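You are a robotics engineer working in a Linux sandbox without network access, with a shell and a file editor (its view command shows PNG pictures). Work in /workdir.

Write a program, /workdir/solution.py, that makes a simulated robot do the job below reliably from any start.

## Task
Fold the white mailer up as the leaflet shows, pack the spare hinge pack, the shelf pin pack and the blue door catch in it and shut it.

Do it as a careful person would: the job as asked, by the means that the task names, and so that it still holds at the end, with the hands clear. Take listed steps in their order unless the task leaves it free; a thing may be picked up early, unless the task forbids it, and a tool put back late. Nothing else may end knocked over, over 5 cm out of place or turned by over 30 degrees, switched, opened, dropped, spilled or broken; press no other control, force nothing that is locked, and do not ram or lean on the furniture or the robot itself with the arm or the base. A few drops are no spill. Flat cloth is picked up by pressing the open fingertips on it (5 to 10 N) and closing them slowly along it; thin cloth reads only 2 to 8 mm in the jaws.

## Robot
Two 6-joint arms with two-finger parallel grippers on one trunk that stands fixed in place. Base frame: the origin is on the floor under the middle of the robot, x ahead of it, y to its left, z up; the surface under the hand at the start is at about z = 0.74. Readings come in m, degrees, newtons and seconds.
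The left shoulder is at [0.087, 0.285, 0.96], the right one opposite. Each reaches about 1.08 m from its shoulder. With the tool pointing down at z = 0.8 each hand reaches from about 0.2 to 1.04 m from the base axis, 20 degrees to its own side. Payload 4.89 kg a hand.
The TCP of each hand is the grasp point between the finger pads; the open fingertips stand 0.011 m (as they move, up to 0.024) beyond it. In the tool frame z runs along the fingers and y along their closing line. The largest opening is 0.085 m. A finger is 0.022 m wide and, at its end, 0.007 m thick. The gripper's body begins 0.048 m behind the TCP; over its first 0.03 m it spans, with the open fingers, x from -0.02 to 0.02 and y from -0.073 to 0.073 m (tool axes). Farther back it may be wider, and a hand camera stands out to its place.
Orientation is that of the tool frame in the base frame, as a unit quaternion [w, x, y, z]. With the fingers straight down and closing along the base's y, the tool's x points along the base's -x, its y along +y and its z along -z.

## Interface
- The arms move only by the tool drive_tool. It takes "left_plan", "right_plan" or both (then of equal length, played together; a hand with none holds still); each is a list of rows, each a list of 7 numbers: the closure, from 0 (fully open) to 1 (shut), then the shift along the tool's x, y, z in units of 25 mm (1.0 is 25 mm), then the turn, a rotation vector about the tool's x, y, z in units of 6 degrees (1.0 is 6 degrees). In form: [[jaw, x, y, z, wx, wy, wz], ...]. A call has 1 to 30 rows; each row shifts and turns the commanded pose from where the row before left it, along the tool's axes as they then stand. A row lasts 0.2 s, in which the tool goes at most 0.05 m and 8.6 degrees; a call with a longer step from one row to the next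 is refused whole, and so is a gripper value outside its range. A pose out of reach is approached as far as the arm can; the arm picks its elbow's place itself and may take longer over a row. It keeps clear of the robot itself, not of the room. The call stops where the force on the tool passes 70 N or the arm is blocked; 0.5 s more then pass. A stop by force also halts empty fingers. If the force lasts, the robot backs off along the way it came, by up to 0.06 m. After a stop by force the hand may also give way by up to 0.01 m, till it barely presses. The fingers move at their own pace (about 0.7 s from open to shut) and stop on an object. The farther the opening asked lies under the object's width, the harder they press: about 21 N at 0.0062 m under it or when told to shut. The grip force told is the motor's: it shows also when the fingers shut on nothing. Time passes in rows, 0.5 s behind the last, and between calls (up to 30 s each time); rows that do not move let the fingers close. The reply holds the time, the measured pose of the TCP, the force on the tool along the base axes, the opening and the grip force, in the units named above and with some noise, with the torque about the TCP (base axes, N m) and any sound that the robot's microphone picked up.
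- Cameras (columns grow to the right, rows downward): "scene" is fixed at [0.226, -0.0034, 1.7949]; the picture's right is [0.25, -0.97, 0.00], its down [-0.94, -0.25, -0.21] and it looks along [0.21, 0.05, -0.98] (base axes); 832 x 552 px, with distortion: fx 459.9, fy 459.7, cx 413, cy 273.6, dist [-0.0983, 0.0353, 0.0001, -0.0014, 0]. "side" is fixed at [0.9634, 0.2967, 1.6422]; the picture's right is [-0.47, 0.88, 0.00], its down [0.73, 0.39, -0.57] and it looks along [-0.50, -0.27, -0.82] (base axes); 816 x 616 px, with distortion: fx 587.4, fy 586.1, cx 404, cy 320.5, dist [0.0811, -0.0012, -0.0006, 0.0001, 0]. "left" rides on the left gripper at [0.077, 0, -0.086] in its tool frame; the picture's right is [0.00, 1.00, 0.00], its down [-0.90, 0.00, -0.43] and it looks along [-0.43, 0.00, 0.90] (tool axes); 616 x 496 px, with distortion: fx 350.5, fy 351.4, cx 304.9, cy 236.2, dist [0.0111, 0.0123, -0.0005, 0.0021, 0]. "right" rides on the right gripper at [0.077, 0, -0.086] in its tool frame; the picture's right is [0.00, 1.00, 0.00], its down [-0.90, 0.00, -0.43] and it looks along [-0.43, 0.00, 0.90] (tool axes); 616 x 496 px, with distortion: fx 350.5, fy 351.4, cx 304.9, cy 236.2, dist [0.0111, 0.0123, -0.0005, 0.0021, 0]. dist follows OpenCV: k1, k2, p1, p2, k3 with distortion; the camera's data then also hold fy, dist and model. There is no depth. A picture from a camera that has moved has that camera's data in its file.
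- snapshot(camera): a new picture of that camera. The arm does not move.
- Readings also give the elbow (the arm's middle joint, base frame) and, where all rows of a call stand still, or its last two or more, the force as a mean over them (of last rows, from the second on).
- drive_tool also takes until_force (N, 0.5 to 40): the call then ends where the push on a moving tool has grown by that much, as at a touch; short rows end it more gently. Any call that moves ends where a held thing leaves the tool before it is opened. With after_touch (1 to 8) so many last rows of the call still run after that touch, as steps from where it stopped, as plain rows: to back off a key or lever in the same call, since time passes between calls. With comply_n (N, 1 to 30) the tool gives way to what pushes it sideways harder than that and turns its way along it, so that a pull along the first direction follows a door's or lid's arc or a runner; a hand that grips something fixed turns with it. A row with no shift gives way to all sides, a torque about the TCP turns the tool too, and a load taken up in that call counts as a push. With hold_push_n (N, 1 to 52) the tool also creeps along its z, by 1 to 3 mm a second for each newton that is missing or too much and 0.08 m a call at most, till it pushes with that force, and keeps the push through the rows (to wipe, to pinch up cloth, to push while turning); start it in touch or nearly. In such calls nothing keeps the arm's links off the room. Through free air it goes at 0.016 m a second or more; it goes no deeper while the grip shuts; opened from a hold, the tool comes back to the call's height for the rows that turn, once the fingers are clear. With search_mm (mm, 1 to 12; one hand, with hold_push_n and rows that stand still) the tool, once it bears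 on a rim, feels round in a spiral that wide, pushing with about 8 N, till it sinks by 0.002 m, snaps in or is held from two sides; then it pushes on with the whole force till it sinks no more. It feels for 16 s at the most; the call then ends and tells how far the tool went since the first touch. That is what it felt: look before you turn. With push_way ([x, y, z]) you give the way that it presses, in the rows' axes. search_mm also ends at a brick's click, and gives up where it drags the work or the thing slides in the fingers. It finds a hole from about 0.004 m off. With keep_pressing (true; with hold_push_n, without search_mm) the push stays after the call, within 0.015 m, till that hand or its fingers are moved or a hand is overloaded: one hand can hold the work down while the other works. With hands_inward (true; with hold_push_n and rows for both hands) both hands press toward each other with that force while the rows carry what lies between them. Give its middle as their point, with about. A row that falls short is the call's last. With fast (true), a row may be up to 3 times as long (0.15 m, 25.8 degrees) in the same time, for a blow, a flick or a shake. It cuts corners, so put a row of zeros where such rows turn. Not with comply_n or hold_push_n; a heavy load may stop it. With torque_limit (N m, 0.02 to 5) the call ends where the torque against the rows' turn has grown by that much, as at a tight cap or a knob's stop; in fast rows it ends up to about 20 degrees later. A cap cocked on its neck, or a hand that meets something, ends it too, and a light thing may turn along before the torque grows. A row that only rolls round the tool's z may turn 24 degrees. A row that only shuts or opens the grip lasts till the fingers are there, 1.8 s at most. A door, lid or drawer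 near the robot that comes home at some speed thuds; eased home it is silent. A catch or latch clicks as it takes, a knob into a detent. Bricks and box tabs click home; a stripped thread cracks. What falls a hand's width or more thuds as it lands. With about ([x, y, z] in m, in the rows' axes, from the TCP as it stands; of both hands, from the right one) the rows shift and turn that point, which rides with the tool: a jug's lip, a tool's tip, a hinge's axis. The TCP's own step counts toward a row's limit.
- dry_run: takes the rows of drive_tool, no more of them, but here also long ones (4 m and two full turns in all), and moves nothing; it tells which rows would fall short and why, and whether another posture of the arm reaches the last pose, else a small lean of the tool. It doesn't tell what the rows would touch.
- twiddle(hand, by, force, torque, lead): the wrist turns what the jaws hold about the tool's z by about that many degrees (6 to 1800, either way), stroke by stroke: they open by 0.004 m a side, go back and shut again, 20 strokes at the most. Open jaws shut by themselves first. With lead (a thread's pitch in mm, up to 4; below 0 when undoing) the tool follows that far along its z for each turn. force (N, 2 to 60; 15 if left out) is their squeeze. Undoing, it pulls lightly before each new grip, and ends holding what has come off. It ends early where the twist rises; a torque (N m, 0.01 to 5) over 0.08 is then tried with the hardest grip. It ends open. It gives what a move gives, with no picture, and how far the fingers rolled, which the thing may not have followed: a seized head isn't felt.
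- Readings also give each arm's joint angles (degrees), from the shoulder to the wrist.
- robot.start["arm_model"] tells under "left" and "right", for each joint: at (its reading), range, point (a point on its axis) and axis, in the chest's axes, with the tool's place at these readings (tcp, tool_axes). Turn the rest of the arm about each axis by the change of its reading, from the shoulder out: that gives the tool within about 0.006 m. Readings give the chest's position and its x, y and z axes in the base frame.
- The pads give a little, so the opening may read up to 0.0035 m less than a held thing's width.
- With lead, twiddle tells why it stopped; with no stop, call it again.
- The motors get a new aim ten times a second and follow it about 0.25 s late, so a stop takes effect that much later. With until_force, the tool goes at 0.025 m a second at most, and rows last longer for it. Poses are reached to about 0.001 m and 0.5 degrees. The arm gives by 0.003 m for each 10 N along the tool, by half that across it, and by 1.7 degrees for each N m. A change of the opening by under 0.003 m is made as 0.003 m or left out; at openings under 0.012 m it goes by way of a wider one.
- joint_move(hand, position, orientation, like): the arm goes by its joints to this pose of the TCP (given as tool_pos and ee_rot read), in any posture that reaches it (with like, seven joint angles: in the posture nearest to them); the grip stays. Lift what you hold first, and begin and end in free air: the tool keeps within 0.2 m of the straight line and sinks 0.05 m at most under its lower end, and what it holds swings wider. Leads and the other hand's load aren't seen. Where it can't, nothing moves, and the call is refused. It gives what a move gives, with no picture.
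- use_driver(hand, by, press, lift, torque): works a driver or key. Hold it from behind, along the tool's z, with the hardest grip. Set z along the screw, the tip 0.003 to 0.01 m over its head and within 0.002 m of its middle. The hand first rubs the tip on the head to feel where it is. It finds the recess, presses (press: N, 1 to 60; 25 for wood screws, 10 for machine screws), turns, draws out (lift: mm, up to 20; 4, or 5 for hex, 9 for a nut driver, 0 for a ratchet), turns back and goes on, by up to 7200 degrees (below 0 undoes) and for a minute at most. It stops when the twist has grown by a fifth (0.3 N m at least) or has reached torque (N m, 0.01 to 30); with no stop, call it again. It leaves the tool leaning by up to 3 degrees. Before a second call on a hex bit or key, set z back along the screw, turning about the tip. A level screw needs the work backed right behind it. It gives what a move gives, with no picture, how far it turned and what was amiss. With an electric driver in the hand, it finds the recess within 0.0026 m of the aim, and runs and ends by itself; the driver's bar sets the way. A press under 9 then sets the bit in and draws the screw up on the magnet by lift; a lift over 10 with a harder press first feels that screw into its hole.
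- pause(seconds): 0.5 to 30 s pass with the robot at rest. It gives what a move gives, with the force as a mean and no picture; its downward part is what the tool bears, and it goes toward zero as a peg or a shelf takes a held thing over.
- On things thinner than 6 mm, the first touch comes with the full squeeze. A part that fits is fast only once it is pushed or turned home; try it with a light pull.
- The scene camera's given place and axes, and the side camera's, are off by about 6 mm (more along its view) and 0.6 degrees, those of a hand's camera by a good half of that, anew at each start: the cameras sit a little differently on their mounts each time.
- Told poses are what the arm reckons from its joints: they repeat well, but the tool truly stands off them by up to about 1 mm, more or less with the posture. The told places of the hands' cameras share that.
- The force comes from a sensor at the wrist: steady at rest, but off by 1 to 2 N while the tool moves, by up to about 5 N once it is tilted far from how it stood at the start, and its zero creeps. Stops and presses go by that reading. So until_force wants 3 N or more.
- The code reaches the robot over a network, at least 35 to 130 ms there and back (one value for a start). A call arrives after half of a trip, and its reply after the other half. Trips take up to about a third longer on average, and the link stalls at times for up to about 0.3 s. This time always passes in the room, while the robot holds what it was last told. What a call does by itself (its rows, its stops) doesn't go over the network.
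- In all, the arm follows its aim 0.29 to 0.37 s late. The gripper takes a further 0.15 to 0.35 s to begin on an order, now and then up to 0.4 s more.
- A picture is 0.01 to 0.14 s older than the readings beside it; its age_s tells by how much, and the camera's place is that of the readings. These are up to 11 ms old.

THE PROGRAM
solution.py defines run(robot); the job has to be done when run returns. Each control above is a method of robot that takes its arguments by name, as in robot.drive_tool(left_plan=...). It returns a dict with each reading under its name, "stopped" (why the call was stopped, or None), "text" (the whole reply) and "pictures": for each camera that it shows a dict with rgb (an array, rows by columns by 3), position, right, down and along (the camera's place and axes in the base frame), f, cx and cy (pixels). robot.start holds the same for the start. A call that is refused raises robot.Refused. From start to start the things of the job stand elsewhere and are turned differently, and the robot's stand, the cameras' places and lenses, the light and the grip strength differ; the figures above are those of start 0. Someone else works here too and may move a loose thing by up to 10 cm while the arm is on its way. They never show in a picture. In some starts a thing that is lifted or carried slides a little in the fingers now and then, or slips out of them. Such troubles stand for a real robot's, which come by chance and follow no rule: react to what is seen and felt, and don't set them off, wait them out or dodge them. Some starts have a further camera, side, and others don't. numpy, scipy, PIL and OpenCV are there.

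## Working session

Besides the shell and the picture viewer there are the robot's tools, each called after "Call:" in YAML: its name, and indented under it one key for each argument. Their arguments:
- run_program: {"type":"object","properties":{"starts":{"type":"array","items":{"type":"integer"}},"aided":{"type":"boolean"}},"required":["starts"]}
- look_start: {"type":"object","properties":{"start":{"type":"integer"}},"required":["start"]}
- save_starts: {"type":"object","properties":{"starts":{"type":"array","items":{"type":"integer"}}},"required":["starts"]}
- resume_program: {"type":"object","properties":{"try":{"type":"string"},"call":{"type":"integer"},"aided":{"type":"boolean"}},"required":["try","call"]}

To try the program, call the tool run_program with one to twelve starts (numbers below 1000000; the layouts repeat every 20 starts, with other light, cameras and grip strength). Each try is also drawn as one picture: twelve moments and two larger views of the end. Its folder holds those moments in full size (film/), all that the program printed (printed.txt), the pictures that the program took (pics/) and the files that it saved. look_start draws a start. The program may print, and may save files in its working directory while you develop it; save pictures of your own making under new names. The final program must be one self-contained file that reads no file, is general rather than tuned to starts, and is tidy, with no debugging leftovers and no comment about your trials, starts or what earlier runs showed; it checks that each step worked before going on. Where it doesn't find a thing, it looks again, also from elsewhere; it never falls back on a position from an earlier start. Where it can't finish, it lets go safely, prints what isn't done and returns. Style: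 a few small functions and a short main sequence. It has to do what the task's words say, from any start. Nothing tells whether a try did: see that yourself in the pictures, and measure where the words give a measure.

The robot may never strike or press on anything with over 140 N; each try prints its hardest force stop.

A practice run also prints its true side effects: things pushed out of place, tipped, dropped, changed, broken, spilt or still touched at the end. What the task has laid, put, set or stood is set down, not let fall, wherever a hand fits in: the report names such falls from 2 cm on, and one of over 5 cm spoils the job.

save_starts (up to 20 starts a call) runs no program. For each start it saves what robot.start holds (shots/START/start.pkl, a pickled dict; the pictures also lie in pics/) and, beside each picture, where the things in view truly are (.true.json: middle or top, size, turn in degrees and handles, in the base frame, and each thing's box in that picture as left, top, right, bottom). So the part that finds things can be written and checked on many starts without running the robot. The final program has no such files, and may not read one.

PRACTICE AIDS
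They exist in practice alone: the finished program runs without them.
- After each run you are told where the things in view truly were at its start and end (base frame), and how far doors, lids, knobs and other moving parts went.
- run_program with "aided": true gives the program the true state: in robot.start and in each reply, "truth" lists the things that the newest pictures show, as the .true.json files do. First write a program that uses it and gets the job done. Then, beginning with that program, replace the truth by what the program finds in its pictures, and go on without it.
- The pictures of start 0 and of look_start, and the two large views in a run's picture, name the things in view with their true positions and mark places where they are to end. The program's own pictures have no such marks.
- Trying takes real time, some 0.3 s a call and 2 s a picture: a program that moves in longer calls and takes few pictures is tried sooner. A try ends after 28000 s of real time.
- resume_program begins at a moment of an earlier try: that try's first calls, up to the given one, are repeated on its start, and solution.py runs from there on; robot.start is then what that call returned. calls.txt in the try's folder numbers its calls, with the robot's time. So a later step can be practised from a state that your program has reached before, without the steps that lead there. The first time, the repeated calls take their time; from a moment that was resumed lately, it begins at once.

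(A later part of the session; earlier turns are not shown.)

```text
truly, parts that move: white mailer left inner wall turns from 90 (shut) to 0 (open) degrees: 0 at the start, 0 to 133.4 on the way, 90.4 at the end; white mailer left wall top turns from 90 (shut) to 0 (open) degrees: 0 at the start, -2.3 to 89 on the way, 89 at the end; white mailer left outer wall turns from 90 (shut) to 0 (open) degrees: 0 at the start, 0 to 90.5 on the way, 89.6 at the end; white mailer right inner wall turns from 90 (shut) to 0 (open) degrees: 0 at the start, 0 to 132.5 on the way, 90.6 at the end; white mailer left back ear turns from 90 (shut) to 0 (open) degrees: 0 at the start, -48.2 to 162.5 on the way, 89.6 at the end; white mailer right back ear turns from 90 (shut) to 0 (open) degrees: 0 at the start, -48.2 to 162.9 on the way, 89.6 at the end; white mailer right wall top turns from 90 (shut) to 0 (open) degrees: 0 at the start, -2.3 to 89 on the way, 88.7 at the end; white mailer left front ear turns from 90 (shut) to 0 (open) degrees: -0 at the start, -53.5 to 169.5 on the way, 89.7 at the end
The mailer is folded, packed and shut.

start 1005: the program ran to its end; ended at 618 s after 308 calls; force stops 0; side effects: none; picture: runs/038_start1005/film.png
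truly, at the start (base frame, m): white mailer middle [0.547, -0.028, 0.741], turned -110.0 degrees; spare hinge pack middle [0.541, 0.335, 0.75], turned -58.0 degrees; white mailer inside top [0.551, -0.03, 0.743], turned -110.0 degrees; shelf pin pack middle [0.501, -0.416, 0.749], turned 119.0 degrees; blue door catch middle [0.73, -0.316, 0.748], turned -136.0 degrees; white mailer left inner wall middle [0.617, 0.169, 0.741], turned to 0.0 degrees (shut 90.0, open 0.0); white mailer left wall top middle [0.606, 0.136, 0.741], turned to 0.0 degrees (shut 90.0, open 0.0); white mailer left outer wall middle [0.594, 0.104, 0.741], turned to 0.0 degrees (shut 90.0, open 0.0); white mailer left front ear middle [0.501, 0.131, 0.741], turned to -0.0 degrees (shut 90.0, open 0.0); white mailer left back ear middle [0.683, 0.066, 0.741], turned to 0.0 degrees (shut 90.0, open 0.0); white mailer right back ear middle [0.593, -0.188, 0.741], turned to 0.0 degrees (shut 90.0, open 0.0); white mailer right inner wall middle [0.477, -0.225, 0.741], turned to 0.0 degrees (shut 90.0, open 0.0); white mailer right lid wing middle [0.691, -0.208, 0.741], turned to 0.0 degrees (shut 90.0, open 0.0); white mailer right wall top middle [0.488, -0.193, 0.741], turned to 0.0 degrees (shut 90.0, open 0.0); white mailer front wall middle [0.455, 0.004, 0.741], turned to 0.0 degrees (shut 90.0, open 0.0); white mailer right outer wall middle [0.5, -0.16, 0.741], turned to 0.0 degrees (shut 90.0, open 0.0)
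truly, at the end (base frame, m): white mailer middle [0.565, -0.014, 0.741], turned -91.0 degrees; spare hinge pack middle [0.569, 0.021, 0.753], turned -1.0 degrees; white mailer inside top [0.569, -0.014, 0.743], turned -91.0 degrees; shelf pin pack middle [0.588, -0.051, 0.752], turned 179.0 degrees; blue door catch middle [0.535, -0.047, 0.751], turned -91.0 degrees; white mailer right wall top middle [0.563, -0.119, 0.805], turned to 89.8 degrees (shut 90.0, open 0.0); white mailer left wall top middle [0.567, 0.092, 0.804], turned to 92.2 degrees (shut 90.0, open 0.0); white mailer left lid wing middle [0.566, 0.082, 0.78], turned to 93.6 degrees (shut 90.0, open 0.0); white mailer right lid wing middle [0.562, -0.108, 0.78], turned to 95.8 degrees (shut 90.0, open 0.0); white mailer right outer wall middle [0.563, -0.122, 0.773], turned to 89.6 degrees (shut 90.0, open 0.0); white mailer left outer wall middle [0.567, 0.095, 0.773], turned to 89.6 degrees (shut 90.0, open 0.0); white mailer right inner wall middle [0.563, -0.115, 0.773], turned to 89.5 degrees (shut 90.0, open 0.0); white mailer right back ear middle [0.599, -0.119, 0.771], turned to 89.6 degrees (shut 90.0, open 0.0); white mailer left inner wall middle [0.567, 0.088, 0.773], turned to 87.2 degrees (shut 90.0, open 0.0); white mailer left back ear middle [0.603, 0.091, 0.771], turned to 89.6 degrees (shut 90.0, open 0.0); white mailer left front ear middle [0.53, 0.092, 0.772], turned to 89.6 degrees (shut 90.0, open 0.0)
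truly, parts that move: white mailer left inner wall turns from 90 (shut) to 0 (open) degrees: 0 at the start, 0 to 131.4 on the way, 87.2 at the end; white mailer left wall top turns from 90 (shut) to 0 (open) degrees: 0 at the start, -2.3 to 92.3 on the way, 92.2 at the end; white mailer left outer wall turns from 90 (shut) to 0 (open) degrees: 0 at the start, 0 to 90.5 on the way, 89.6 at the end; white mailer left front ear turns from 90 (shut) to 0 (open) degrees: -0 at the start, -65.2 to 168.5 on the way, 89.6 at the end; white mailer left back ear turns from 90 (shut) to 0 (open) degrees: 0 at the start, -51 to 164.3 on the way, 89.6 at the end; white mailer right back ear turns from 90 (shut) to 0 (open) degrees: 0 at the start, -51 to 164 on the way, 89.6 at the end; white mailer right inner wall turns from 90 (shut) to 0 (open) degrees: 0 at the start, 0 to 132.1 on the way, 89.5 at the end; white mailer right lid wing turns from 90 (shut) to 0 (open) degrees: 0 at the start, 0 to 172 on the way, 95.8 at the end
The mailer is folded, packed and shut.

start 1007: the program ran to its end; ended at 706 s after 380 calls; force stops 1, the hardest at 70 N; side effects: none; picture: runs/038_start1007/film.png
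truly, at the start (base frame, m): white mailer middle [0.508, 0.157, 0.741], turned -121.0 degrees; spare hinge pack middle [0.462, 0.442, 0.75], turned 163.0 degrees; white mailer inside top [0.511, 0.155, 0.743], turned -121.0 degrees; shelf pin pack middle [0.514, -0.296, 0.749], turned 80.0 degrees; blue door catch middle [0.572, -0.105, 0.748], turned -26.0 degrees; white mailer right lid wing middle [0.612, -0.048, 0.741], turned to 0.0 degrees (shut 90.0, open 0.0); white mailer right back ear middle [0.52, -0.009, 0.741], turned to 0.0 degrees (shut 90.0, open 0.0); white mailer right wall top middle [0.417, 0.008, 0.741], turned to 0.0 degrees (shut 90.0, open 0.0); white mailer right inner wall middle [0.399, -0.022, 0.741], turned to 0.0 degrees (shut 90.0, open 0.0); white mailer right outer wall middle [0.435, 0.038, 0.741], turned to 0.0 degrees (shut 90.0, open 0.0); white mailer left inner wall middle [0.617, 0.335, 0.741], turned to 0.0 degrees (shut 90.0, open 0.0); white mailer lid middle [0.674, 0.055, 0.741], turned to 0.0 degrees (shut 90.0, open 0.0); white mailer back wall middle [0.592, 0.106, 0.741], turned to -0.0 degrees (shut 90.0, open 0.0); white mailer left wall top middle [0.599, 0.306, 0.741], turned to 0.0 degrees (shut 90.0, open 0.0); white mailer tuck flap middle [0.753, 0.007, 0.741], turned to -0.0 degrees (shut 90.0, open 0.0); white mailer left outer wall middle [0.581, 0.276, 0.741], turned to 0.0 degrees (shut 90.0, open 0.0)
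truly, at the end (base frame, m): white mailer middle [0.52, 0.026, 0.741], turned -91.0 degrees; spare hinge pack middle [0.525, 0.06, 0.753], turned 179.0 degrees; white mailer inside top [0.524, 0.026, 0.743], turned -91.0 degrees; shelf pin pack middle [0.538, -0.011, 0.752], turned -1.0 degrees; blue door catch middle [0.488, -0.009, 0.751], turned -91.0 degrees; white mailer left wall top middle [0.523, 0.131, 0.805], turned to 89.3 degrees (shut 90.0, open 0.0); white mailer right wall top middle [0.518, -0.079, 0.805], turned to 88.6 degrees (shut 90.0, open 0.0); white mailer left lid wing middle [0.521, 0.122, 0.78], turned to 92.9 degrees (shut 90.0, open 0.0); white mailer right lid wing middle [0.517, -0.069, 0.78], turned to 95.3 degrees (shut 90.0, open 0.0); white mailer left outer wall middle [0.523, 0.135, 0.773], turned to 89.6 degrees (shut 90.0, open 0.0); white mailer right outer wall middle [0.518, -0.082, 0.773], turned to 89.6 degrees (shut 90.0, open 0.0); white mailer left inner wall middle [0.523, 0.127, 0.774], turned to 90.0 degrees (shut 90.0, open 0.0); white mailer right inner wall middle [0.518, -0.075, 0.774], turned to 90.8 degrees (shut 90.0, open 0.0); white mailer right back ear middle [0.554, -0.08, 0.771], turned to 89.6 degrees (shut 90.0, open 0.0); white mailer left back ear middle [0.559, 0.13, 0.771], turned to 89.6 degrees (shut 90.0, open 0.0); white mailer left front ear middle [0.486, 0.132, 0.772], turned to 89.6 degrees (shut 90.0, open 0.0)
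truly, parts that move: white mailer right lid wing turns from 90 (shut) to 0 (open) degrees: 0 at the start, 0 to 169.5 on the way, 95.3 at the end; white mailer right back ear turns from 90 (shut) to 0 (open) degrees: 0 at the start, -50.6 to 161.4 on the way, 89.6 at the end; white mailer right wall top turns from 90 (shut) to 0 (open) degrees: 0 at the start, -2.2 to 89 on the way, 88.6 at the end; white mailer right inner wall turns from 90 (shut) to 0 (open) degrees: 0 at the start, 0 to 131.7 on the way, 90.8 at the end; white mailer right outer wall turns from 90 (shut) to 0 (open) degrees: 0 at the start, -0.5 to 90.5 on the way, 89.6 at the end; white mailer left inner wall turns from 90 (shut) to 0 (open) degrees: 0 at the start, 0 to 133.2 on the way, 90 at the end; white mailer lid turns from 90 (shut) to 0 (open) degrees: 0 at the start, -3.2 to 89.4 on the way, 89.4 at the end; white mailer back wall turns from 90 (shut) to 0 (open) degrees: -0 at the start, -0 to 155 on the way, 91.1 at the end
hitch: stopped in row 2 (right hand): the force on the tool passed its limit at 70 N (the readings are from after the stop); the commanded pose is now the measured one
hitch: the fingers landed on something beside the shelf pin pack
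hitch: the fingers landed on something beside the shelf pin pack
hitch: the fingers landed on something beside the shelf pin pack
The mailer is folded, packed and shut.

start 1010: the program ran to its end; ended at 650 s after 321 calls; force stops 0; side effects: none; picture: runs/038_start1010/film.png
truly, at the start (base frame, m): white mailer middle [0.565, 0.081, 0.741], turned -110.0 degrees; spare hinge pack middle [0.568, 0.403, 0.75], turned 83.0 degrees; white mailer inside top [0.569, 0.079, 0.743], turned -110.0 degrees; shelf pin pack middle [0.525, -0.249, 0.749], turned -109.0 degrees; blue door catch middle [0.622, -0.213, 0.748], turned 1.0 degrees; white mailer left inner wall middle [0.636, 0.277, 0.741], turned to 0.0 degrees (shut 90.0, open 0.0); white mailer left wall top middle [0.625, 0.245, 0.741], turned to 0.0 degrees (shut 90.0, open 0.0); white mailer left outer wall middle [0.613, 0.212, 0.741], turned to 0.0 degrees (shut 90.0, open 0.0); white mailer right lid wing middle [0.709, -0.099, 0.741], turned to 0.0 degrees (shut 90.0, open 0.0); white mailer left front ear middle [0.52, 0.24, 0.741], turned to -0.0 degrees (shut 90.0, open 0.0); top tray middle [0.65, 0.59, 0.755], turned -90.0 degrees; white mailer right back ear middle [0.61, -0.079, 0.741], turned to 0.0 degrees (shut 90.0, open 0.0); white mailer left back ear middle [0.702, 0.175, 0.741], turned to 0.0 degrees (shut 90.0, open 0.0); white mailer right inner wall middle [0.494, -0.116, 0.741], turned to 0.0 degrees (shut 90.0, open 0.0); tray divider middle [0.467, 0.568, 0.761], turned 0.0 degrees; white mailer right wall top middle [0.506, -0.084, 0.741], turned to 0.0 degrees (shut 90.0, open 0.0)
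truly, at the end (base frame, m): white mailer middle [0.568, 0.019, 0.741], turned -91.0 degrees; spare hinge pack middle [0.568, 0.052, 0.753], turned 178.0 degrees; white mailer inside top [0.572, 0.019, 0.743], turned -91.0 degrees; blue door catch middle [0.536, -0.016, 0.751], turned 89.0 degrees; white mailer left wall top middle [0.57, 0.124, 0.804], turned to 92.8 degrees (shut 90.0, open 0.0); white mailer right wall top middle [0.565, -0.086, 0.804], turned to 91.2 degrees (shut 90.0, open 0.0); white mailer left lid wing middle [0.569, 0.115, 0.78], turned to 93.6 degrees (shut 90.0, open 0.0); white mailer right lid wing middle [0.564, -0.076, 0.78], turned to 95.3 degrees (shut 90.0, open 0.0); white mailer left outer wall middle [0.57, 0.128, 0.773], turned to 89.6 degrees (shut 90.0, open 0.0); white mailer right outer wall middle [0.565, -0.089, 0.773], turned to 89.6 degrees (shut 90.0, open 0.0); white mailer left inner wall middle [0.57, 0.121, 0.773], turned to 86.5 degrees (shut 90.0, open 0.0); white mailer left back ear middle [0.606, 0.123, 0.771], turned to 89.6 degrees (shut 90.0, open 0.0); white mailer right inner wall middle [0.565, -0.082, 0.773], turned to 88.1 degrees (shut 90.0, open 0.0); white mailer right back ear middle [0.601, -0.087, 0.771], turned to 89.6 degrees (shut 90.0, open 0.0); white mailer left front ear middle [0.533, 0.125, 0.772], turned to 89.6 degrees (shut 90.0, open 0.0); white mailer right front ear middle [0.528, -0.085, 0.772], turned to 89.6 degrees (shut 90.0, open 0.0)
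truly, parts that move: white mailer left inner wall turns from 90 (shut) to 0 (open) degrees: 0 at the start, 0 to 133.1 on the way, 86.5 at the end; white mailer left wall top turns from 90 (shut) to 0 (open) degrees: 0 at the start, -2.3 to 92.9 on the way, 92.8 at the end; white mailer left outer wall turns from 90 (shut) to 0 (open) degrees: 0 at the start, 0 to 90.5 on the way, 89.6 at the end; white mailer right lid wing turns from 90 (shut) to 0 (open) degrees: 0 at the start, 0 to 169.2 on the way, 95.3 at the end; white mailer left front ear turns from 90 (shut) to 0 (open) degrees: -0 at the start, -66.3 to 172 on the way, 89.6 at the end; white mailer right back ear turns from 90 (shut) to 0 (open) degrees: 0 at the start, -49.9 to 161.4 on the way, 89.6 at the end; white mailer left back ear turns from 90 (shut) to 0 (open) degrees: 0 at the start, -49.9 to 160.7 on the way, 89.6 at the end; white mailer right inner wall turns from 90 (shut) to 0 (open) degrees: 0 at the start, 0 to 130.7 on the way, 88.1 at the end
The mailer is folded, packed and shut.

start 1011: the program ran to its end; ended at 655 s after 326 calls; force stops 0; side effects: none; picture: runs/038_start1011/film.png
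truly, at the start (base frame, m): white mailer middle [0.507, -0.035, 0.741], turned -108.0 degrees; spare hinge pack middle [0.554, 0.301, 0.75], turned -160.0 degrees; white mailer inside top [0.511, -0.037, 0.743], turned -108.0 degrees; shelf pin pack middle [0.473, -0.409, 0.749], turned -25.0 degrees; blue door catch middle [0.556, -0.341, 0.748], turned -32.0 degrees; white mailer left inner wall middle [0.572, 0.164, 0.741], turned to 0.0 degrees (shut 90.0, open 0.0); white mailer left wall top middle [0.561, 0.131, 0.741], turned to 0.0 degrees (shut 90.0, open 0.0); white mailer left outer wall middle [0.55, 0.098, 0.741], turned to 0.0 degrees (shut 90.0, open 0.0); white mailer left back ear middle [0.641, 0.063, 0.741], turned to 0.0 degrees (shut 90.0, open 0.0); white mailer right inner wall middle [0.443, -0.234, 0.741], turned to 0.0 degrees (shut 90.0, open 0.0); white mailer right wall top middle [0.453, -0.202, 0.741], turned to 0.0 degrees (shut 90.0, open 0.0); white mailer right back ear middle [0.558, -0.193, 0.741], turned to 0.0 degrees (shut 90.0, open 0.0); white mailer right outer wall middle [0.464, -0.169, 0.741], turned to 0.0 degrees (shut 90.0, open 0.0); white mailer left front ear middle [0.457, 0.123, 0.741], turned to -0.0 degrees (shut 90.0, open 0.0); white mailer left lid wing middle [0.731, 0.019, 0.741], turned to 0.0 degrees (shut 90.0, open 0.0); white mailer right lid wing middle [0.656, -0.211, 0.741], turned to 0.0 degrees (shut 90.0, open 0.0)
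truly, at the end (base frame, m): white mailer middle [0.563, -0.022, 0.741], turned -91.0 degrees; spare hinge pack middle [0.567, 0.013, 0.753], turned 179.0 degrees; white mailer inside top [0.567, -0.022, 0.743], turned -91.0 degrees; shelf pin pack middle [0.582, -0.061, 0.752], turned 0.0 degrees; blue door catch middle [0.531, -0.056, 0.751], turned -92.0 degrees; white mailer left wall top middle [0.565, 0.083, 0.805], turned to 88.1 degrees (shut 90.0, open 0.0); white mailer right wall top middle [0.561, -0.127, 0.805], turned to 88.1 degrees (shut 90.0, open 0.0); white mailer left lid wing middle [0.566, 0.073, 0.779], turned to 94.1 degrees (shut 90.0, open 0.0); white mailer right lid wing middle [0.562, -0.117, 0.779], turned to 94.9 degrees (shut 90.0, open 0.0); white mailer left outer wall middle [0.566, 0.087, 0.773], turned to 89.6 degrees (shut 90.0, open 0.0); white mailer right outer wall middle [0.561, -0.13, 0.773], turned to 89.6 degrees (shut 90.0, open 0.0); white mailer left inner wall middle [0.565, 0.08, 0.774], turned to 91.2 degrees (shut 90.0, open 0.0); white mailer right inner wall middle [0.561, -0.123, 0.774], turned to 91.3 degrees (shut 90.0, open 0.0); white mailer right back ear middle [0.598, -0.128, 0.772], turned to 89.6 degrees (shut 90.0, open 0.0); white mailer left back ear middle [0.602, 0.083, 0.772], turned to 89.6 degrees (shut 90.0, open 0.0); white mailer left front ear middle [0.529, 0.084, 0.772], turned to 89.6 degrees (shut 90.0, open 0.0)
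truly, parts that move: white mailer left inner wall turns from 90 (shut) to 0 (open) degrees: 0 at the start, 0 to 132.3 on the way, 91.2 at the end; white mailer left wall top turns from 90 (shut) to 0 (open) degrees: 0 at the start, -2.2 to 88.3 on the way, 88.1 at the end; white mailer left outer wall turns from 90 (shut) to 0 (open) degrees: 0 at the start, 0 to 90.5 on the way, 89.6 at the end; white mailer left back ear turns from 90 (shut) to 0 (open) degrees: 0 at the start, -51.1 to 163.9 on the way, 89.6 at the end; white mailer right inner wall turns from 90 (shut) to 0 (open) degrees: 0 at the start, 0 to 132.2 on the way, 91.3 at the end; white mailer right wall top turns from 90 (shut) to 0 (open) degrees: 0 at the start, -2.2 to 88.5 on the way, 88.1 at the end; white mailer right back ear turns from 90 (shut) to 0 (open) degrees: 0 at the start, -51.1 to 162.3 on the way, 89.6 at the end; white mailer right outer wall turns from 90 (shut) to 0 (open) degrees: 0 at the start, -0.4 to 90.5 on the way, 89.6 at the end
The mailer is folded, packed and shut.

start 1015: the program ran to its end; ended at 731 s after 366 calls; force stops 0; side effects: none; picture: runs/038_start1015/film.png
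truly, at the start (base frame, m): white mailer middle [0.389, -0.108, 0.741], turned -86.0 degrees; spare hinge pack middle [0.397, 0.307, 0.75], turned 124.0 degrees; white mailer inside top [0.393, -0.108, 0.743], turned -86.0 degrees; shelf pin pack middle [0.442, -0.414, 0.749], turned -117.0 degrees; blue door catch middle [0.654, -0.371, 0.748], turned -141.0 degrees; white mailer left lid wing middle [0.576, 0.026, 0.741], turned to 0.0 degrees (shut 90.0, open 0.0); white mailer left back ear middle [0.476, 0.033, 0.741], turned to 0.0 degrees (shut 90.0, open 0.0); white mailer lid middle [0.583, -0.095, 0.741], turned to -0.0 degrees (shut 90.0, open 0.0); white mailer left wall top middle [0.377, 0.066, 0.741], turned to 0.0 degrees (shut 90.0, open 0.0); white mailer left outer wall middle [0.379, 0.031, 0.741], turned to 0.0 degrees (shut 90.0, open 0.0); white mailer left inner wall middle [0.374, 0.1, 0.741], turned to 0.0 degrees (shut 90.0, open 0.0); white mailer right inner wall middle [0.404, -0.317, 0.741], turned to 0.0 degrees (shut 90.0, open 0.0); white mailer back wall middle [0.487, -0.101, 0.741], turned to -0.0 degrees (shut 90.0, open 0.0); white mailer tuck flap middle [0.676, -0.088, 0.741], turned to -0.0 degrees (shut 90.0, open 0.0); white mailer right wall top middle [0.402, -0.283, 0.741], turned to 0.0 degrees (shut 90.0, open 0.0); white mailer right back ear middle [0.495, -0.236, 0.741], turned to 0.0 degrees (shut 90.0, open 0.0)
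truly, at the end (base frame, m): white mailer middle [0.525, 0.018, 0.741], turned -93.0 degrees; spare hinge pack middle [0.529, 0.052, 0.753], turned 177.0 degrees; white mailer inside top [0.529, 0.018, 0.743], turned -93.0 degrees; shelf pin pack middle [0.543, -0.02, 0.752], turned 177.0 degrees; blue door catch middle [0.496, -0.014, 0.751], turned -93.0 degrees; white mailer left wall top middle [0.53, 0.123, 0.804], turned to 93.1 degrees (shut 90.0, open 0.0); white mailer right wall top middle [0.521, -0.087, 0.805], turned to 87.8 degrees (shut 90.0, open 0.0); white mailer left lid wing middle [0.529, 0.112, 0.779], turned to 96.6 degrees (shut 90.0, open 0.0); white mailer left outer wall middle [0.53, 0.127, 0.773], turned to 89.6 degrees (shut 90.0, open 0.0); white mailer right lid wing middle [0.521, -0.077, 0.779], turned to 95.0 degrees (shut 90.0, open 0.0); white mailer right outer wall middle [0.52, -0.09, 0.773], turned to 89.6 degrees (shut 90.0, open 0.0); white mailer right back ear middle [0.557, -0.088, 0.771], turned to 89.6 degrees (shut 90.0, open 0.0); white mailer right inner wall middle [0.521, -0.083, 0.774], turned to 91.6 degrees (shut 90.0, open 0.0); white mailer left inner wall middle [0.53, 0.119, 0.773], turned to 86.2 degrees (shut 90.0, open 0.0); white mailer left back ear middle [0.566, 0.122, 0.771], turned to 89.6 degrees (shut 90.0, open 0.0); white mailer left front ear middle [0.493, 0.125, 0.772], turned to 89.6 degrees (shut 90.0, open 0.0)
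truly, parts that move: white mailer left lid wing turns from 90 (shut) to 0 (open) degrees: 0 at the start, 0 to 169 on the way, 96.6 at the end; white mailer left back ear turns from 90 (shut) to 0 (open) degrees: 0 at the start, -49 to 165.5 on the way, 89.6 at the end; white mailer lid turns from 90 (shut) to 0 (open) degrees: -0 at the start, -3.4 to 91.1 on the way, 91.1 at the end; white mailer left wall top turns from 90 (shut) to 0 (open) degrees: 0 at the start, -2.3 to 93.2 on the way, 93.1 at the end; white mailer left outer wall turns from 90 (shut) to 0 (open) degrees: 0 at the start, 0 to 90.5 on the way, 89.6 at the end; white mailer left inner wall turns from 90 (shut) to 0 (open) degrees: 0 at the start, 0 to 132.6 on the way, 86.2 at the end; white mailer right inner wall turns from 90 (shut) to 0 (open) degrees: 0 at the start, 0 to 131.9 on the way, 91.6 at the end; white mailer back wall turns from 90 (shut) to 0 (open) degrees: -0 at the start, -0 to 154.4 on the way, 91 at the end
Stopped: the fold does not stay. Not done: shut the lid.

start 1017: the program ran to its end; ended at 603 s after 301 calls; force stops 0; side effects: none; picture: runs/038_start1017/film.png
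truly, at the start (base frame, m): white mailer middle [0.399, 0.005, 0.741], turned -105.0 degrees; spare hinge pack middle [0.382, 0.476, 0.75], turned 84.0 degrees; white mailer inside top [0.403, 0.004, 0.743], turned -105.0 degrees; shelf pin pack middle [0.322, -0.294, 0.749], turned -57.0 degrees; blue door catch middle [0.497, -0.293, 0.748], turned -148.0 degrees; white mailer left back ear middle [0.527, 0.11, 0.741], turned to 0.0 degrees (shut 90.0, open 0.0); white mailer left wall top middle [0.444, 0.174, 0.741], turned to 0.0 degrees (shut 90.0, open 0.0); white mailer left inner wall middle [0.453, 0.207, 0.741], turned to 0.0 degrees (shut 90.0, open 0.0); white mailer left outer wall middle [0.435, 0.14, 0.741], turned to 0.0 degrees (shut 90.0, open 0.0); white mailer left lid wing middle [0.619, 0.071, 0.741], turned to 0.0 degrees (shut 90.0, open 0.0); white mailer back wall middle [0.494, -0.02, 0.741], turned to -0.0 degrees (shut 90.0, open 0.0); white mailer right lid wing middle [0.558, -0.162, 0.741], turned to 0.0 degrees (shut 90.0, open 0.0); white mailer lid middle [0.587, -0.045, 0.741], turned to -0.0 degrees (shut 90.0, open 0.0); white mailer left front ear middle [0.34, 0.16, 0.741], turned to -0.0 degrees (shut 90.0, open 0.0); mailer leaflet middle [0.834, 0.095, 0.873], turned -90.0 degrees; white mailer right back ear middle [0.458, -0.15, 0.741], turned to 0.0 degrees (shut 90.0, open 0.0)
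truly, at the end (base frame, m): white mailer middle [0.524, 0.02, 0.741], turned -91.0 degrees; spare hinge pack middle [0.528, 0.053, 0.753], turned -1.0 degrees; white mailer inside top [0.528, 0.02, 0.743], turned -91.0 degrees; shelf pin pack middle [0.546, -0.02, 0.752], turned -1.0 degrees; blue door catch middle [0.493, -0.014, 0.751], turned -91.0 degrees; white mailer left wall top middle [0.526, 0.125, 0.805], turned to 89.0 degrees (shut 90.0, open 0.0); white mailer right wall top middle [0.521, -0.086, 0.805], turned to 86.8 degrees (shut 90.0, open 0.0); white mailer left lid wing middle [0.524, 0.115, 0.783], turned to 94.1 degrees (shut 90.0, open 0.0); white mailer right lid wing middle [0.52, -0.076, 0.783], turned to 94.3 degrees (shut 90.0, open 0.0); white mailer left outer wall middle [0.526, 0.128, 0.773], turned to 89.6 degrees (shut 90.0, open 0.0); white mailer left inner wall middle [0.526, 0.121, 0.774], turned to 90.3 degrees (shut 90.0, open 0.0); white mailer right outer wall middle [0.521, -0.089, 0.773], turned to 89.6 degrees (shut 90.0, open 0.0); white mailer left back ear middle [0.562, 0.124, 0.771], turned to 89.6 degrees (shut 90.0, open 0.0); white mailer right inner wall middle [0.522, -0.082, 0.774], turned to 92.5 degrees (shut 90.0, open 0.0); white mailer right back ear middle [0.557, -0.086, 0.771], turned to 89.6 degrees (shut 90.0, open 0.0); white mailer left front ear middle [0.489, 0.126, 0.772], turned to 89.6 degrees (shut 90.0, open 0.0)
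truly, parts that move: white mailer left back ear turns from 90 (shut) to 0 (open) degrees: 0 at the start, -54.6 to 164.8 on the way, 89.6 at the end; white mailer left wall top turns from 90 (shut) to 0 (open) degrees: 0 at the start, -2.3 to 89.1 on the way, 89 at the end; white mailer left inner wall turns from 90 (shut) to 0 (open) degrees: 0 at the start, 0 to 131.9 on the way, 90.3 at the end; white mailer left outer wall turns from 90 (shut) to 0 (open) degrees: 0 at the start, 0 to 90.5 on the way, 89.6 at the end; white mailer left lid wing turns from 90 (shut) to 0 (open) degrees: 0 at the start, 0 to 167.4 on the way, 94.1 at the end; white mailer back wall turns from 90 (shut) to 0 (open) degrees: -0 at the start, -0 to 156.2 on the way, 91.2 at the end; white mailer right lid wing turns from 90 (shut) to 0 (open) degrees: 0 at the start, 0 to 167.8 on the way, 94.3 at the end; white mailer lid turns from 90 (shut) to 0 (open) degrees: -0 at the start, -3.4 to 87.4 on the way, 87.4 at the end
The mailer is folded, packed and shut.

start 9: the program ran to its end; ended at 688 s after 342 calls; force stops 0; side effects: none; picture: runs/038_start9/film.png
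truly, at the start (base frame, m): white mailer middle [0.623, 0.207, 0.741], turned 104.0 degrees; spare hinge pack middle [0.54, 0.516, 0.75], turned 14.0 degrees; white mailer inside top [0.619, 0.206, 0.743], turned 104.0 degrees; shelf pin pack middle [0.521, -0.08, 0.749], turned 129.0 degrees; blue door catch middle [0.661, -0.134, 0.748], turned -151.0 degrees; white mailer right inner wall middle [0.574, 0.41, 0.741], turned to 0.0 degrees (shut 90.0, open 0.0); white mailer right wall top middle [0.582, 0.377, 0.741], turned to 0.0 degrees (shut 90.0, open 0.0); white mailer right outer wall middle [0.59, 0.343, 0.741], turned to 0.0 degrees (shut 90.0, open 0.0); white mailer left back ear middle [0.561, 0.053, 0.741], turned to 0.0 degrees (shut 90.0, open 0.0); white mailer left inner wall middle [0.672, 0.004, 0.741], turned to 0.0 degrees (shut 90.0, open 0.0); white mailer right front ear middle [0.685, 0.361, 0.741], turned to -0.0 degrees (shut 90.0, open 0.0); white mailer right back ear middle [0.497, 0.315, 0.741], turned to 0.0 degrees (shut 90.0, open 0.0); white mailer left lid wing middle [0.461, 0.043, 0.741], turned to 0.0 degrees (shut 90.0, open 0.0); white mailer left wall top middle [0.664, 0.037, 0.741], turned to 0.0 degrees (shut 90.0, open 0.0); white mailer left outer wall middle [0.656, 0.071, 0.741], turned to 0.0 degrees (shut 90.0, open 0.0); white mailer right lid wing middle [0.404, 0.278, 0.741], turned to 0.0 degrees (shut 90.0, open 0.0)
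truly, at the end (base frame, m): white mailer middle [0.522, 0.062, 0.741], turned -92.0 degrees; spare hinge pack middle [0.522, 0.098, 0.753], turned -2.0 degrees; white mailer inside top [0.526, 0.062, 0.743], turned -92.0 degrees; shelf pin pack middle [0.541, 0.025, 0.752], turned 178.0 degrees; blue door catch middle [0.492, 0.032, 0.751], turned -92.0 degrees; white mailer right wall top middle [0.519, -0.043, 0.805], turned to 87.8 degrees (shut 90.0, open 0.0); white mailer left wall top middle [0.525, 0.167, 0.804], turned to 93.0 degrees (shut 90.0, open 0.0); white mailer right lid wing middle [0.52, -0.033, 0.779], turned to 94.5 degrees (shut 90.0, open 0.0); white mailer left lid wing middle [0.525, 0.157, 0.779], turned to 94.8 degrees (shut 90.0, open 0.0); white mailer left outer wall middle [0.525, 0.17, 0.773], turned to 89.6 degrees (shut 90.0, open 0.0); white mailer right outer wall middle [0.519, -0.047, 0.773], turned to 89.6 degrees (shut 90.0, open 0.0); white mailer right inner wall middle [0.52, -0.04, 0.774], turned to 91.6 degrees (shut 90.0, open 0.0); white mailer right back ear middle [0.556, -0.044, 0.771], turned to 89.6 degrees (shut 90.0, open 0.0); white mailer left inner wall middle [0.525, 0.163, 0.773], turned to 86.3 degrees (shut 90.0, open 0.0); white mailer left back ear middle [0.561, 0.166, 0.771], turned to 89.6 degrees (shut 90.0, open 0.0); white mailer left front ear middle [0.488, 0.168, 0.772], turned to 89.6 degrees (shut 90.0, open 0.0)
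truly, parts that move: white mailer right inner wall turns from 90 (shut) to 0 (open) degrees: 0 at the start, 0 to 133 on the way, 91.6 at the end; white mailer right wall top turns from 90 (shut) to 0 (open) degrees: 0 at the start, -2.3 to 88 on the way, 87.8 at the end; white mailer right outer wall turns from 90 (shut) to 0 (open) degrees: 0 at the start, -1.8 to 90.5 on the way, 89.6 at the end; white mailer left back ear turns from 90 (shut) to 0 (open) degrees: 0 at the start, -52.4 to 163 on the way, 89.6 at the end; white mailer left inner wall turns from 90 (shut) to 0 (open) degrees: 0 at the start, 0 to 131.6 on the way, 86.3 at the end; white mailer right front ear turns from 90 (shut) to 0 (open) degrees: -0 at the start, -68.2 to 169 on the way, 89.6 at the end; white mailer right back ear turns from 90 (shut) to 0 (open) degrees: 0 at the start, -52.4 to 162.9 on the way, 89.6 at the end; white mailer left lid wing turns from 90 (shut) to 0 (open) degrees: 0 at the start, -0.1 to 168.5 on the way, 94.8 at the end
The mailer is folded, packed and shut.

start 246: the program ran to its end; ended at 708 s after 360 calls; force stops 1, the hardest at 71 N; side effects: none; picture: runs/038_start246/film.png
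truly, at the start (base frame, m): white mailer middle [0.339, -0.033, 0.741], turned -95.0 degrees; spare hinge pack middle [0.467, 0.347, 0.75], turned -148.0 degrees; white mailer inside top [0.343, -0.033, 0.743], turned -95.0 degrees; shelf pin pack middle [0.494, -0.353, 0.749], turned 9.0 degrees; blue door catch middle [0.521, -0.262, 0.748], turned -160.0 degrees; white mailer left lid wing middle [0.545, 0.069, 0.741], turned to 0.0 degrees (shut 90.0, open 0.0); white mailer left back ear middle [0.448, 0.092, 0.741], turned to 0.0 degrees (shut 90.0, open 0.0); white mailer lid middle [0.532, -0.051, 0.741], turned to -0.0 degrees (shut 90.0, open 0.0); white mailer right back ear middle [0.422, -0.176, 0.741], turned to 0.0 degrees (shut 90.0, open 0.0); white mailer right lid wing middle [0.523, -0.172, 0.741], turned to 0.0 degrees (shut 90.0, open 0.0); white mailer left wall top middle [0.355, 0.141, 0.741], turned to 0.0 degrees (shut 90.0, open 0.0); white mailer right inner wall middle [0.319, -0.241, 0.741], turned to 0.0 degrees (shut 90.0, open 0.0); white mailer left inner wall middle [0.358, 0.175, 0.741], turned to 0.0 degrees (shut 90.0, open 0.0); white mailer left outer wall middle [0.352, 0.106, 0.741], turned to 0.0 degrees (shut 90.0, open 0.0); white mailer back wall middle [0.437, -0.042, 0.741], turned to -0.0 degrees (shut 90.0, open 0.0); white mailer tuck flap middle [0.625, -0.06, 0.741], turned to -0.0 degrees (shut 90.0, open 0.0)
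truly, at the end (base frame, m): white mailer middle [0.513, 0.014, 0.741], turned -97.0 degrees; spare hinge pack middle [0.522, 0.048, 0.753], turned 172.0 degrees; white mailer inside top [0.517, 0.014, 0.743], turned -97.0 degrees; shelf pin pack middle [0.527, -0.026, 0.752], turned -7.0 degrees; blue door catch middle [0.479, -0.015, 0.751], turned -98.0 degrees; white mailer left wall top middle [0.527, 0.118, 0.804], turned to 93.3 degrees (shut 90.0, open 0.0); white mailer right wall top middle [0.5, -0.09, 0.804], turned to 91.3 degrees (shut 90.0, open 0.0); white mailer left lid wing middle [0.526, 0.109, 0.779], turned to 94.0 degrees (shut 90.0, open 0.0); white mailer left outer wall middle [0.527, 0.122, 0.773], turned to 89.6 degrees (shut 90.0, open 0.0); white mailer right lid wing middle [0.501, -0.081, 0.779], turned to 93.6 degrees (shut 90.0, open 0.0); white mailer right back ear middle [0.535, -0.095, 0.771], turned to 89.6 degrees (shut 90.0, open 0.0); white mailer right outer wall middle [0.499, -0.094, 0.773], turned to 89.6 degrees (shut 90.0, open 0.0); white mailer left inner wall middle [0.526, 0.115, 0.773], turned to 86.1 degrees (shut 90.0, open 0.0); white mailer left front ear middle [0.49, 0.123, 0.772], turned to 89.6 degrees (shut 90.0, open 0.0); white mailer right inner wall middle [0.5, -0.086, 0.773], turned to 88.0 degrees (shut 90.0, open 0.0); white mailer left back ear middle [0.563, 0.114, 0.771], turned to 89.6 degrees (shut 90.0, open 0.0)
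truly, parts that move: white mailer left lid wing turns from 90 (shut) to 0 (open) degrees: 0 at the start, 0 to 167.3 on the way, 94 at the end; white mailer left back ear turns from 90 (shut) to 0 (open) degrees: 0 at the start, -54.3 to 164.2 on the way, 89.6 at the end; white mailer lid turns from 90 (shut) to 0 (open) degrees: -0 at the start, -3.4 to 91.4 on the way, 91.4 at the end; white mailer right back ear turns from 90 (shut) to 0 (open) degrees: 0 at the start, -54.3 to 161.3 on the way, 89.6 at the end; white mailer right lid wing turns from 90 (shut) to 0 (open) degrees: 0 at the start, 0 to 166.9 on the way, 93.6 at the end; white mailer left wall top turns from 90 (shut) to 0 (open) degrees: 0 at the start, -2.2 to 93.3 on the way, 93.3 at the end; white mailer right inner wall turns from 90 (shut) to 0 (open) degrees: 0 at the start, 0 to 136.9 on the way, 88 at the end; white mailer left inner wall turns from 90 (shut) to 0 (open) degrees: 0 at the start, 0 to 133.5 on the way, 86.1 at the end
hitch: the blue door catch is not squarely in the fingers
hitch: stopped in row 3 (right hand): the force on the tool passed its limit at 71 N (the readings are from after the stop); the commanded pose is now the measured one
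The mailer is folded, packed and shut.

start 254: the program ran to its end; ended at 625 s after 316 calls; force stops 0; side effects: none; picture: runs/038_start254/film.png
truly, at the start (base frame, m): white mailer middle [0.484, -0.082, 0.741], turned -55.0 degrees; spare hinge pack middle [0.742, 0.2, 0.75], turned -158.0 degrees; white mailer inside top [0.487, -0.079, 0.743], turned -55.0 degrees; shelf pin pack middle [0.48, -0.384, 0.749], turned 0.0 degrees; blue door catch middle [0.638, -0.451, 0.748], turned 40.0 degrees; white mailer left lid wing middle [0.575, 0.129, 0.741], turned to 0.0 degrees (shut 90.0, open 0.0); white mailer left back ear middle [0.486, 0.084, 0.741], turned to 0.0 degrees (shut 90.0, open 0.0); white mailer lid middle [0.643, 0.03, 0.741], turned to 0.0 degrees (shut 90.0, open 0.0); white mailer back wall middle [0.564, -0.025, 0.741], turned to 0.0 degrees (shut 90.0, open 0.0); white mailer left outer wall middle [0.403, 0.033, 0.742], turned to -0.0 degrees (shut 90.0, open 0.0); white mailer tuck flap middle [0.719, 0.083, 0.741], turned to -0.0 degrees (shut 90.0, open 0.0); white mailer left wall top middle [0.383, 0.062, 0.742], turned to 0.0 degrees (shut 90.0, open 0.0); white mailer left inner wall middle [0.364, 0.09, 0.742], turned to 0.0 degrees (shut 90.0, open 0.0); white mailer right inner wall middle [0.603, -0.253, 0.741], turned to 0.0 degrees (shut 90.0, open 0.0); white mailer right lid wing middle [0.713, -0.068, 0.741], turned to 0.0 degrees (shut 90.0, open 0.0); white mailer right front ear middle [0.482, -0.248, 0.741], turned to -0.0 degrees (shut 90.0, open 0.0)
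truly, at the end (base frame, m): white mailer middle [0.522, 0.021, 0.741], turned -90.0 degrees; spare hinge pack middle [0.756, 0.227, 0.75], turned 180.0 degrees; white mailer inside top [0.526, 0.021, 0.743], turned -90.0 degrees; shelf pin pack middle [0.48, -0.384, 0.749], turned 0.0 degrees; blue door catch middle [0.638, -0.451, 0.748], turned 40.0 degrees; white mailer right lid wing middle [0.568, -0.083, 0.872], turned to 73.4 degrees (shut 90.0, open 0.0); white mailer left lid wing middle [0.569, 0.117, 0.872], turned to 92.8 degrees (shut 90.0, open 0.0); white mailer tuck flap middle [0.572, 0.021, 0.953], turned to 49.7 degrees (shut 90.0, open 0.0); white mailer right wall top middle [0.521, -0.084, 0.804], turned to 92.8 degrees (shut 90.0, open 0.0); white mailer left wall top middle [0.523, 0.127, 0.805], turned to 90.2 degrees (shut 90.0, open 0.0); white mailer lid middle [0.591, 0.021, 0.869], turned to -0.7 degrees (shut 90.0, open 0.0); white mailer right outer wall middle [0.521, -0.087, 0.773], turned to 89.6 degrees (shut 90.0, open 0.0); white mailer right back ear middle [0.558, -0.084, 0.772], turned to 89.6 degrees (shut 90.0, open 0.0); white mailer left outer wall middle [0.523, 0.13, 0.773], turned to 89.6 degrees (shut 90.0, open 0.0); white mailer right inner wall middle [0.521, -0.08, 0.773], turned to 86.5 degrees (shut 90.0, open 0.0); white mailer left back ear middle [0.56, 0.126, 0.772], turned to 89.6 degrees (shut 90.0, open 0.0)
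truly, parts that move: white mailer left lid wing turns from 90 (shut) to 0 (open) degrees: 0 at the start, 0 to 165.2 on the way, 92.8 at the end; white mailer left back ear turns from 90 (shut) to 0 (open) degrees: 0 at the start, -54.4 to 161.6 on the way, 89.6 at the end; white mailer lid turns from 90 (shut) to 0 (open) degrees: 0 at the start, -6.4 to 7.5 on the way, -0.7 at the end; white mailer back wall turns from 90 (shut) to 0 (open) degrees: 0 at the start, 0 to 156.1 on the way, 89.1 at the end; white mailer left outer wall turns from 90 (shut) to 0 (open) degrees: -0 at the start, -0 to 90.5 on the way, 89.6 at the end; white mailer tuck flap turns from 90 (shut) to 0 (open) degrees: -0 at the start, -0 to 121.9 on the way, 49.7 at the end; white mailer left wall top turns from 90 (shut) to 0 (open) degrees: 0 at the start, -2.2 to 90.3 on the way, 90.2 at the end; white mailer left inner wall turns from 90 (shut) to 0 (open) degrees: 0 at the start, 0 to 131.4 on the way, 89.2 at the end
Stopped: the fold does not stay. Not done: fold the right wing, pack the spare hinge pack, pack the shelf pin pack, pack the blue door catch, shut the lid.
```

```bash
cd /workdir; cp -r src v38; W=150 ./lv 038_start254 215 275 | head -64; echo; grep "^==" runs/038_start1015/log.txt | tail -7 | cut -c1-170
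```

```text
[215] 440s fold_wing lF-1,2,3
[216] 445s overfold lF-2,-3,-0 lid=-3 Lwing=165
[218] 449s overfold l Lwing=93
== survey @225 frame 519 22 -90.4 err 0.1 -1.7 0.07  0.77/594 0.77/594
[228] 465s hold lF-1,-1,9
[229] 467s press lF-3,-3,25
[230] 469s fold_wing rF4,-1,3 lid=2
[231] 474s overfold rF-1,-3,1 B=87 lid=-6 Rwing=151
[233] 478s overfold rF-0,-3,-1 Rwing=63
[234] 479s fold_wing r Rwing=67
[236] 481s lift l lid=-1
== survey @240 frame 519 22 -90.5 err 0.1 -1.4 0.00 tuck:56/50 0.76/640 0.76/640
[243] 492s hold lF-1,-0,10
[244] 493s press lF-3,-3,22
[246] 500s overfold rF-1,-3,-0 lid=-6 Rwing=154
[248] 505s overfold r Rwing=61
[249] 506s fold_wing r Rwing=72
[251] 508s lift l lid=-1
== survey @255 frame 520 22 -90.4 err 0.0 -1.5 0.10 tuck:56/50 0.77/634 0.78/634
[258] 519s hold lF-2,-2,11
[259] 520s press lF-3,-4,23
[261] 527s overfold rF-1,-3,0 lid=-6 Rwing=153
[263] 532s overfold rF-0,-3,-1 Rwing=63
[264] 533s fold_wing r Rwing=73
[266] 535s lift l lid=-1
== survey @270 frame 520 22 -90.4 err 0.1 -1.1 0.07 tuck:56/50 0.77/642 0.77/642
[273] 546s hold lF-2,-1,10
[274] 547s press lF-3,-4,22

== survey @307 frame 526 18 -92.6 err 0.1 0.7 0.00 Rfe:100/90 Rbe:96/90 0.82/646
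== survey @325 frame 526 18 -92.7 err -0.0 1.1 -0.04 tuck:110/91 Rfe:100/90 Rbe:96/90 0.84/566 0.87/605
== survey @333 frame 526 18 -92.7 err -0.2 1.0 -0.02 lid:83/91 tuck:110/88 Rfe:100/90 Rbe:96/90 0.84/562 0.87/598
== survey @341 frame 526 18 -92.7 err -0.1 1.0 -0.04 lid:83/91 tuck:110/88 Rfe:100/90 Rbe:96/90 0.84/560 0.87/597
== survey @349 frame 526 18 -92.7 err -0.2 1.0 -0.03 lid:83/91 tuck:112/88 Rfe:100/90 Rbe:96/90 0.85/560 0.87/598
== survey @357 frame 526 18 -92.6 err -0.1 1.1 -0.01 lid:83/91 tuck:112/88 Rfe:100/90 Rbe:96/90 0.83/563 0.87/598
== survey @365 frame 526 18 -92.6 err -0.1 1.0 0.00 lid:83/91 tuck:111/88 Rfe:100/90 Rbe:96/90 0.83/565 0.87/600
```

```bash
cd /workdir && grep -h "overfold<fold_wing\|fold_wing<" runs/038_start{1001,1005,254}/log.txt | grep -v "^\[[0-9]*\] [0-9]*s [a-z_<]* [lr]$" | head -22 | cut -c1-110; grep "^==" runs/038_start254/log.txt | head -14 | cut -c1-120;  python3 lk.py 038_start254 | tail -3 | cut -c1-600
```

```text
[215] 454s fold_wing<attempt lF-3,-2,2
[216] 458s overfold<fold_wing lF-4,-2,0 lid=-3 Lwing=166
[218] 464s overfold<fold_wing lF-3,-1,2 Lwing=94
[219] 465s fold_wing<attempt lF-3,-2,2
[230] 484s fold_wing<attempt r lid=1
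[231] 488s overfold<fold_wing r lid=-3 Rwing=168
[233] 492s overfold<fold_wing r Rwing=94
[218] 456s overfold<fold_wing lF1,-3,3 lid=-4 Lwing=167
[220] 460s overfold<fold_wing l Lwing=94
[232] 481s fold_wing<attempt r lid=0
[233] 485s overfold<fold_wing rF2,-3,-1 lid=-3 Rwing=172
[235] 489s overfold<fold_wing r Rwing=97
[215] 440s fold_wing<attempt lF-1,2,3
[216] 445s overfold<fold_wing lF-2,-3,-0 lid=-3 Lwing=165
[218] 449s overfold<fold_wing l Lwing=93
[230] 469s fold_wing<attempt rF4,-1,3 lid=2
[231] 474s overfold<fold_wing rF-1,-3,1 B=87 lid=-6 Rwing=151
[233] 478s overfold<fold_wing rF-0,-3,-1 Rwing=63
[234] 479s fold_wing<attempt r Rwing=67
[246] 500s overfold<fold_wing rF-1,-3,-0 lid=-6 Rwing=154
[248] 505s overfold<fold_wing r Rwing=61
[249] 506s fold_wing<attempt r Rwing=72
== find_blank @8 frame 483 -82 -55.0 err -0.2 -0.6 -0.04 
== survey @23 frame 483 -82 -55.1 err -0.8 -0.9 -0.06  0.84/323
== survey @35 frame 449 3 -84.6 err -0.1 -1.3 0.01  0.79/264
== survey @46 frame 450 17 -88.8 err 0.2 -1.4 -0.04  0.80/279
== survey @63 frame 449 16 -88.2 err -0.2 -1.5 -0.05 tuck:59/68 0.69/263 0.71/269
== survey @83 frame 449 15 -88.2 err -0.1 -1.4 -0.12  0.75/333 0.75/329
== survey @94 frame 510 20 -89.7 err 0.2 -1.2 -0.02  0.82/403
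== survey @113 frame 517 19 -90.7 err 0.3 -0.7 0.30  0.76/395 0.85/447
== survey @132 frame 518 19 -90.6 err 0.1 -1.1 -0.02  0.81/419 0.81/420
== survey @151 frame 518 19 -90.7 err 0.0 -1.4 -0.04  0.74/459 0.78/449
== survey @182 frame 518 22 -90.9 err -0.8 -1.7 -0.10  0.76/428 0.81/559
== survey @210 frame 519 22 -90.5 err 0.1 -1.6 0.19  0.69/477 0.79/574
== survey @225 frame 519 22 -90.4 err 0.1 -1.7 0.07  0.77/594 0.77/594
== survey @240 frame 519 22 -90.5 err 0.1 -1.4 0.00 tuck:56/50 0.76/640 0.76/640
2s 3l 4r 6s 7l 8r 11l 21s 22l 23r 26s 27l 28r 33s 34l 35r 38s 39l 40r 44s 45l 46r 48l 61s 62l 63r 65l 81s 82l 83r 86s 87l 88r 92s 93l 94r 96l 111s 112l 113r 115l 130s 131l 132r 134r 149s 150l 151r 153r 180s 181l 182r 184l 208s 209l 210r 212l 223s 224l 225r 227r 238s 239l 240r 242r 253s 254l 255r 257r 268s 269l 270r 272r 283s 284l 285r 287r 298s 299l 300r 302r 313s 314l 315r
```

```bash
cd /workdir && python3 lk.py 038_start254 223 225 238 239 240 255 >/dev/null; ls runs/038_start254/film | tr '\n' ' '; sed -n 226,237p runs/038_start254/calls.txt | cut -c1-200
```

```text
00_0s.png 01_32s.png 02_66s.png 03_101s.png 04_139s.png 05_193s.png 06_262s.png 07_385s.png 08_451s.png 09_485s.png 10_566s.png 11_625s.png 226 463.8 s drive_tool
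227 463.9 s snapshot
228 465.4 s drive_tool
229 466.6 s drive_tool
230 469.3 s drive_tool
231 473.6 s drive_tool
232 476.1 s pause
233 478.0 s drive_tool
234 479.1 s drive_tool
235 480.2 s drive_tool
236 481.3 s drive_tool
237 485.2 s drive_tool
```

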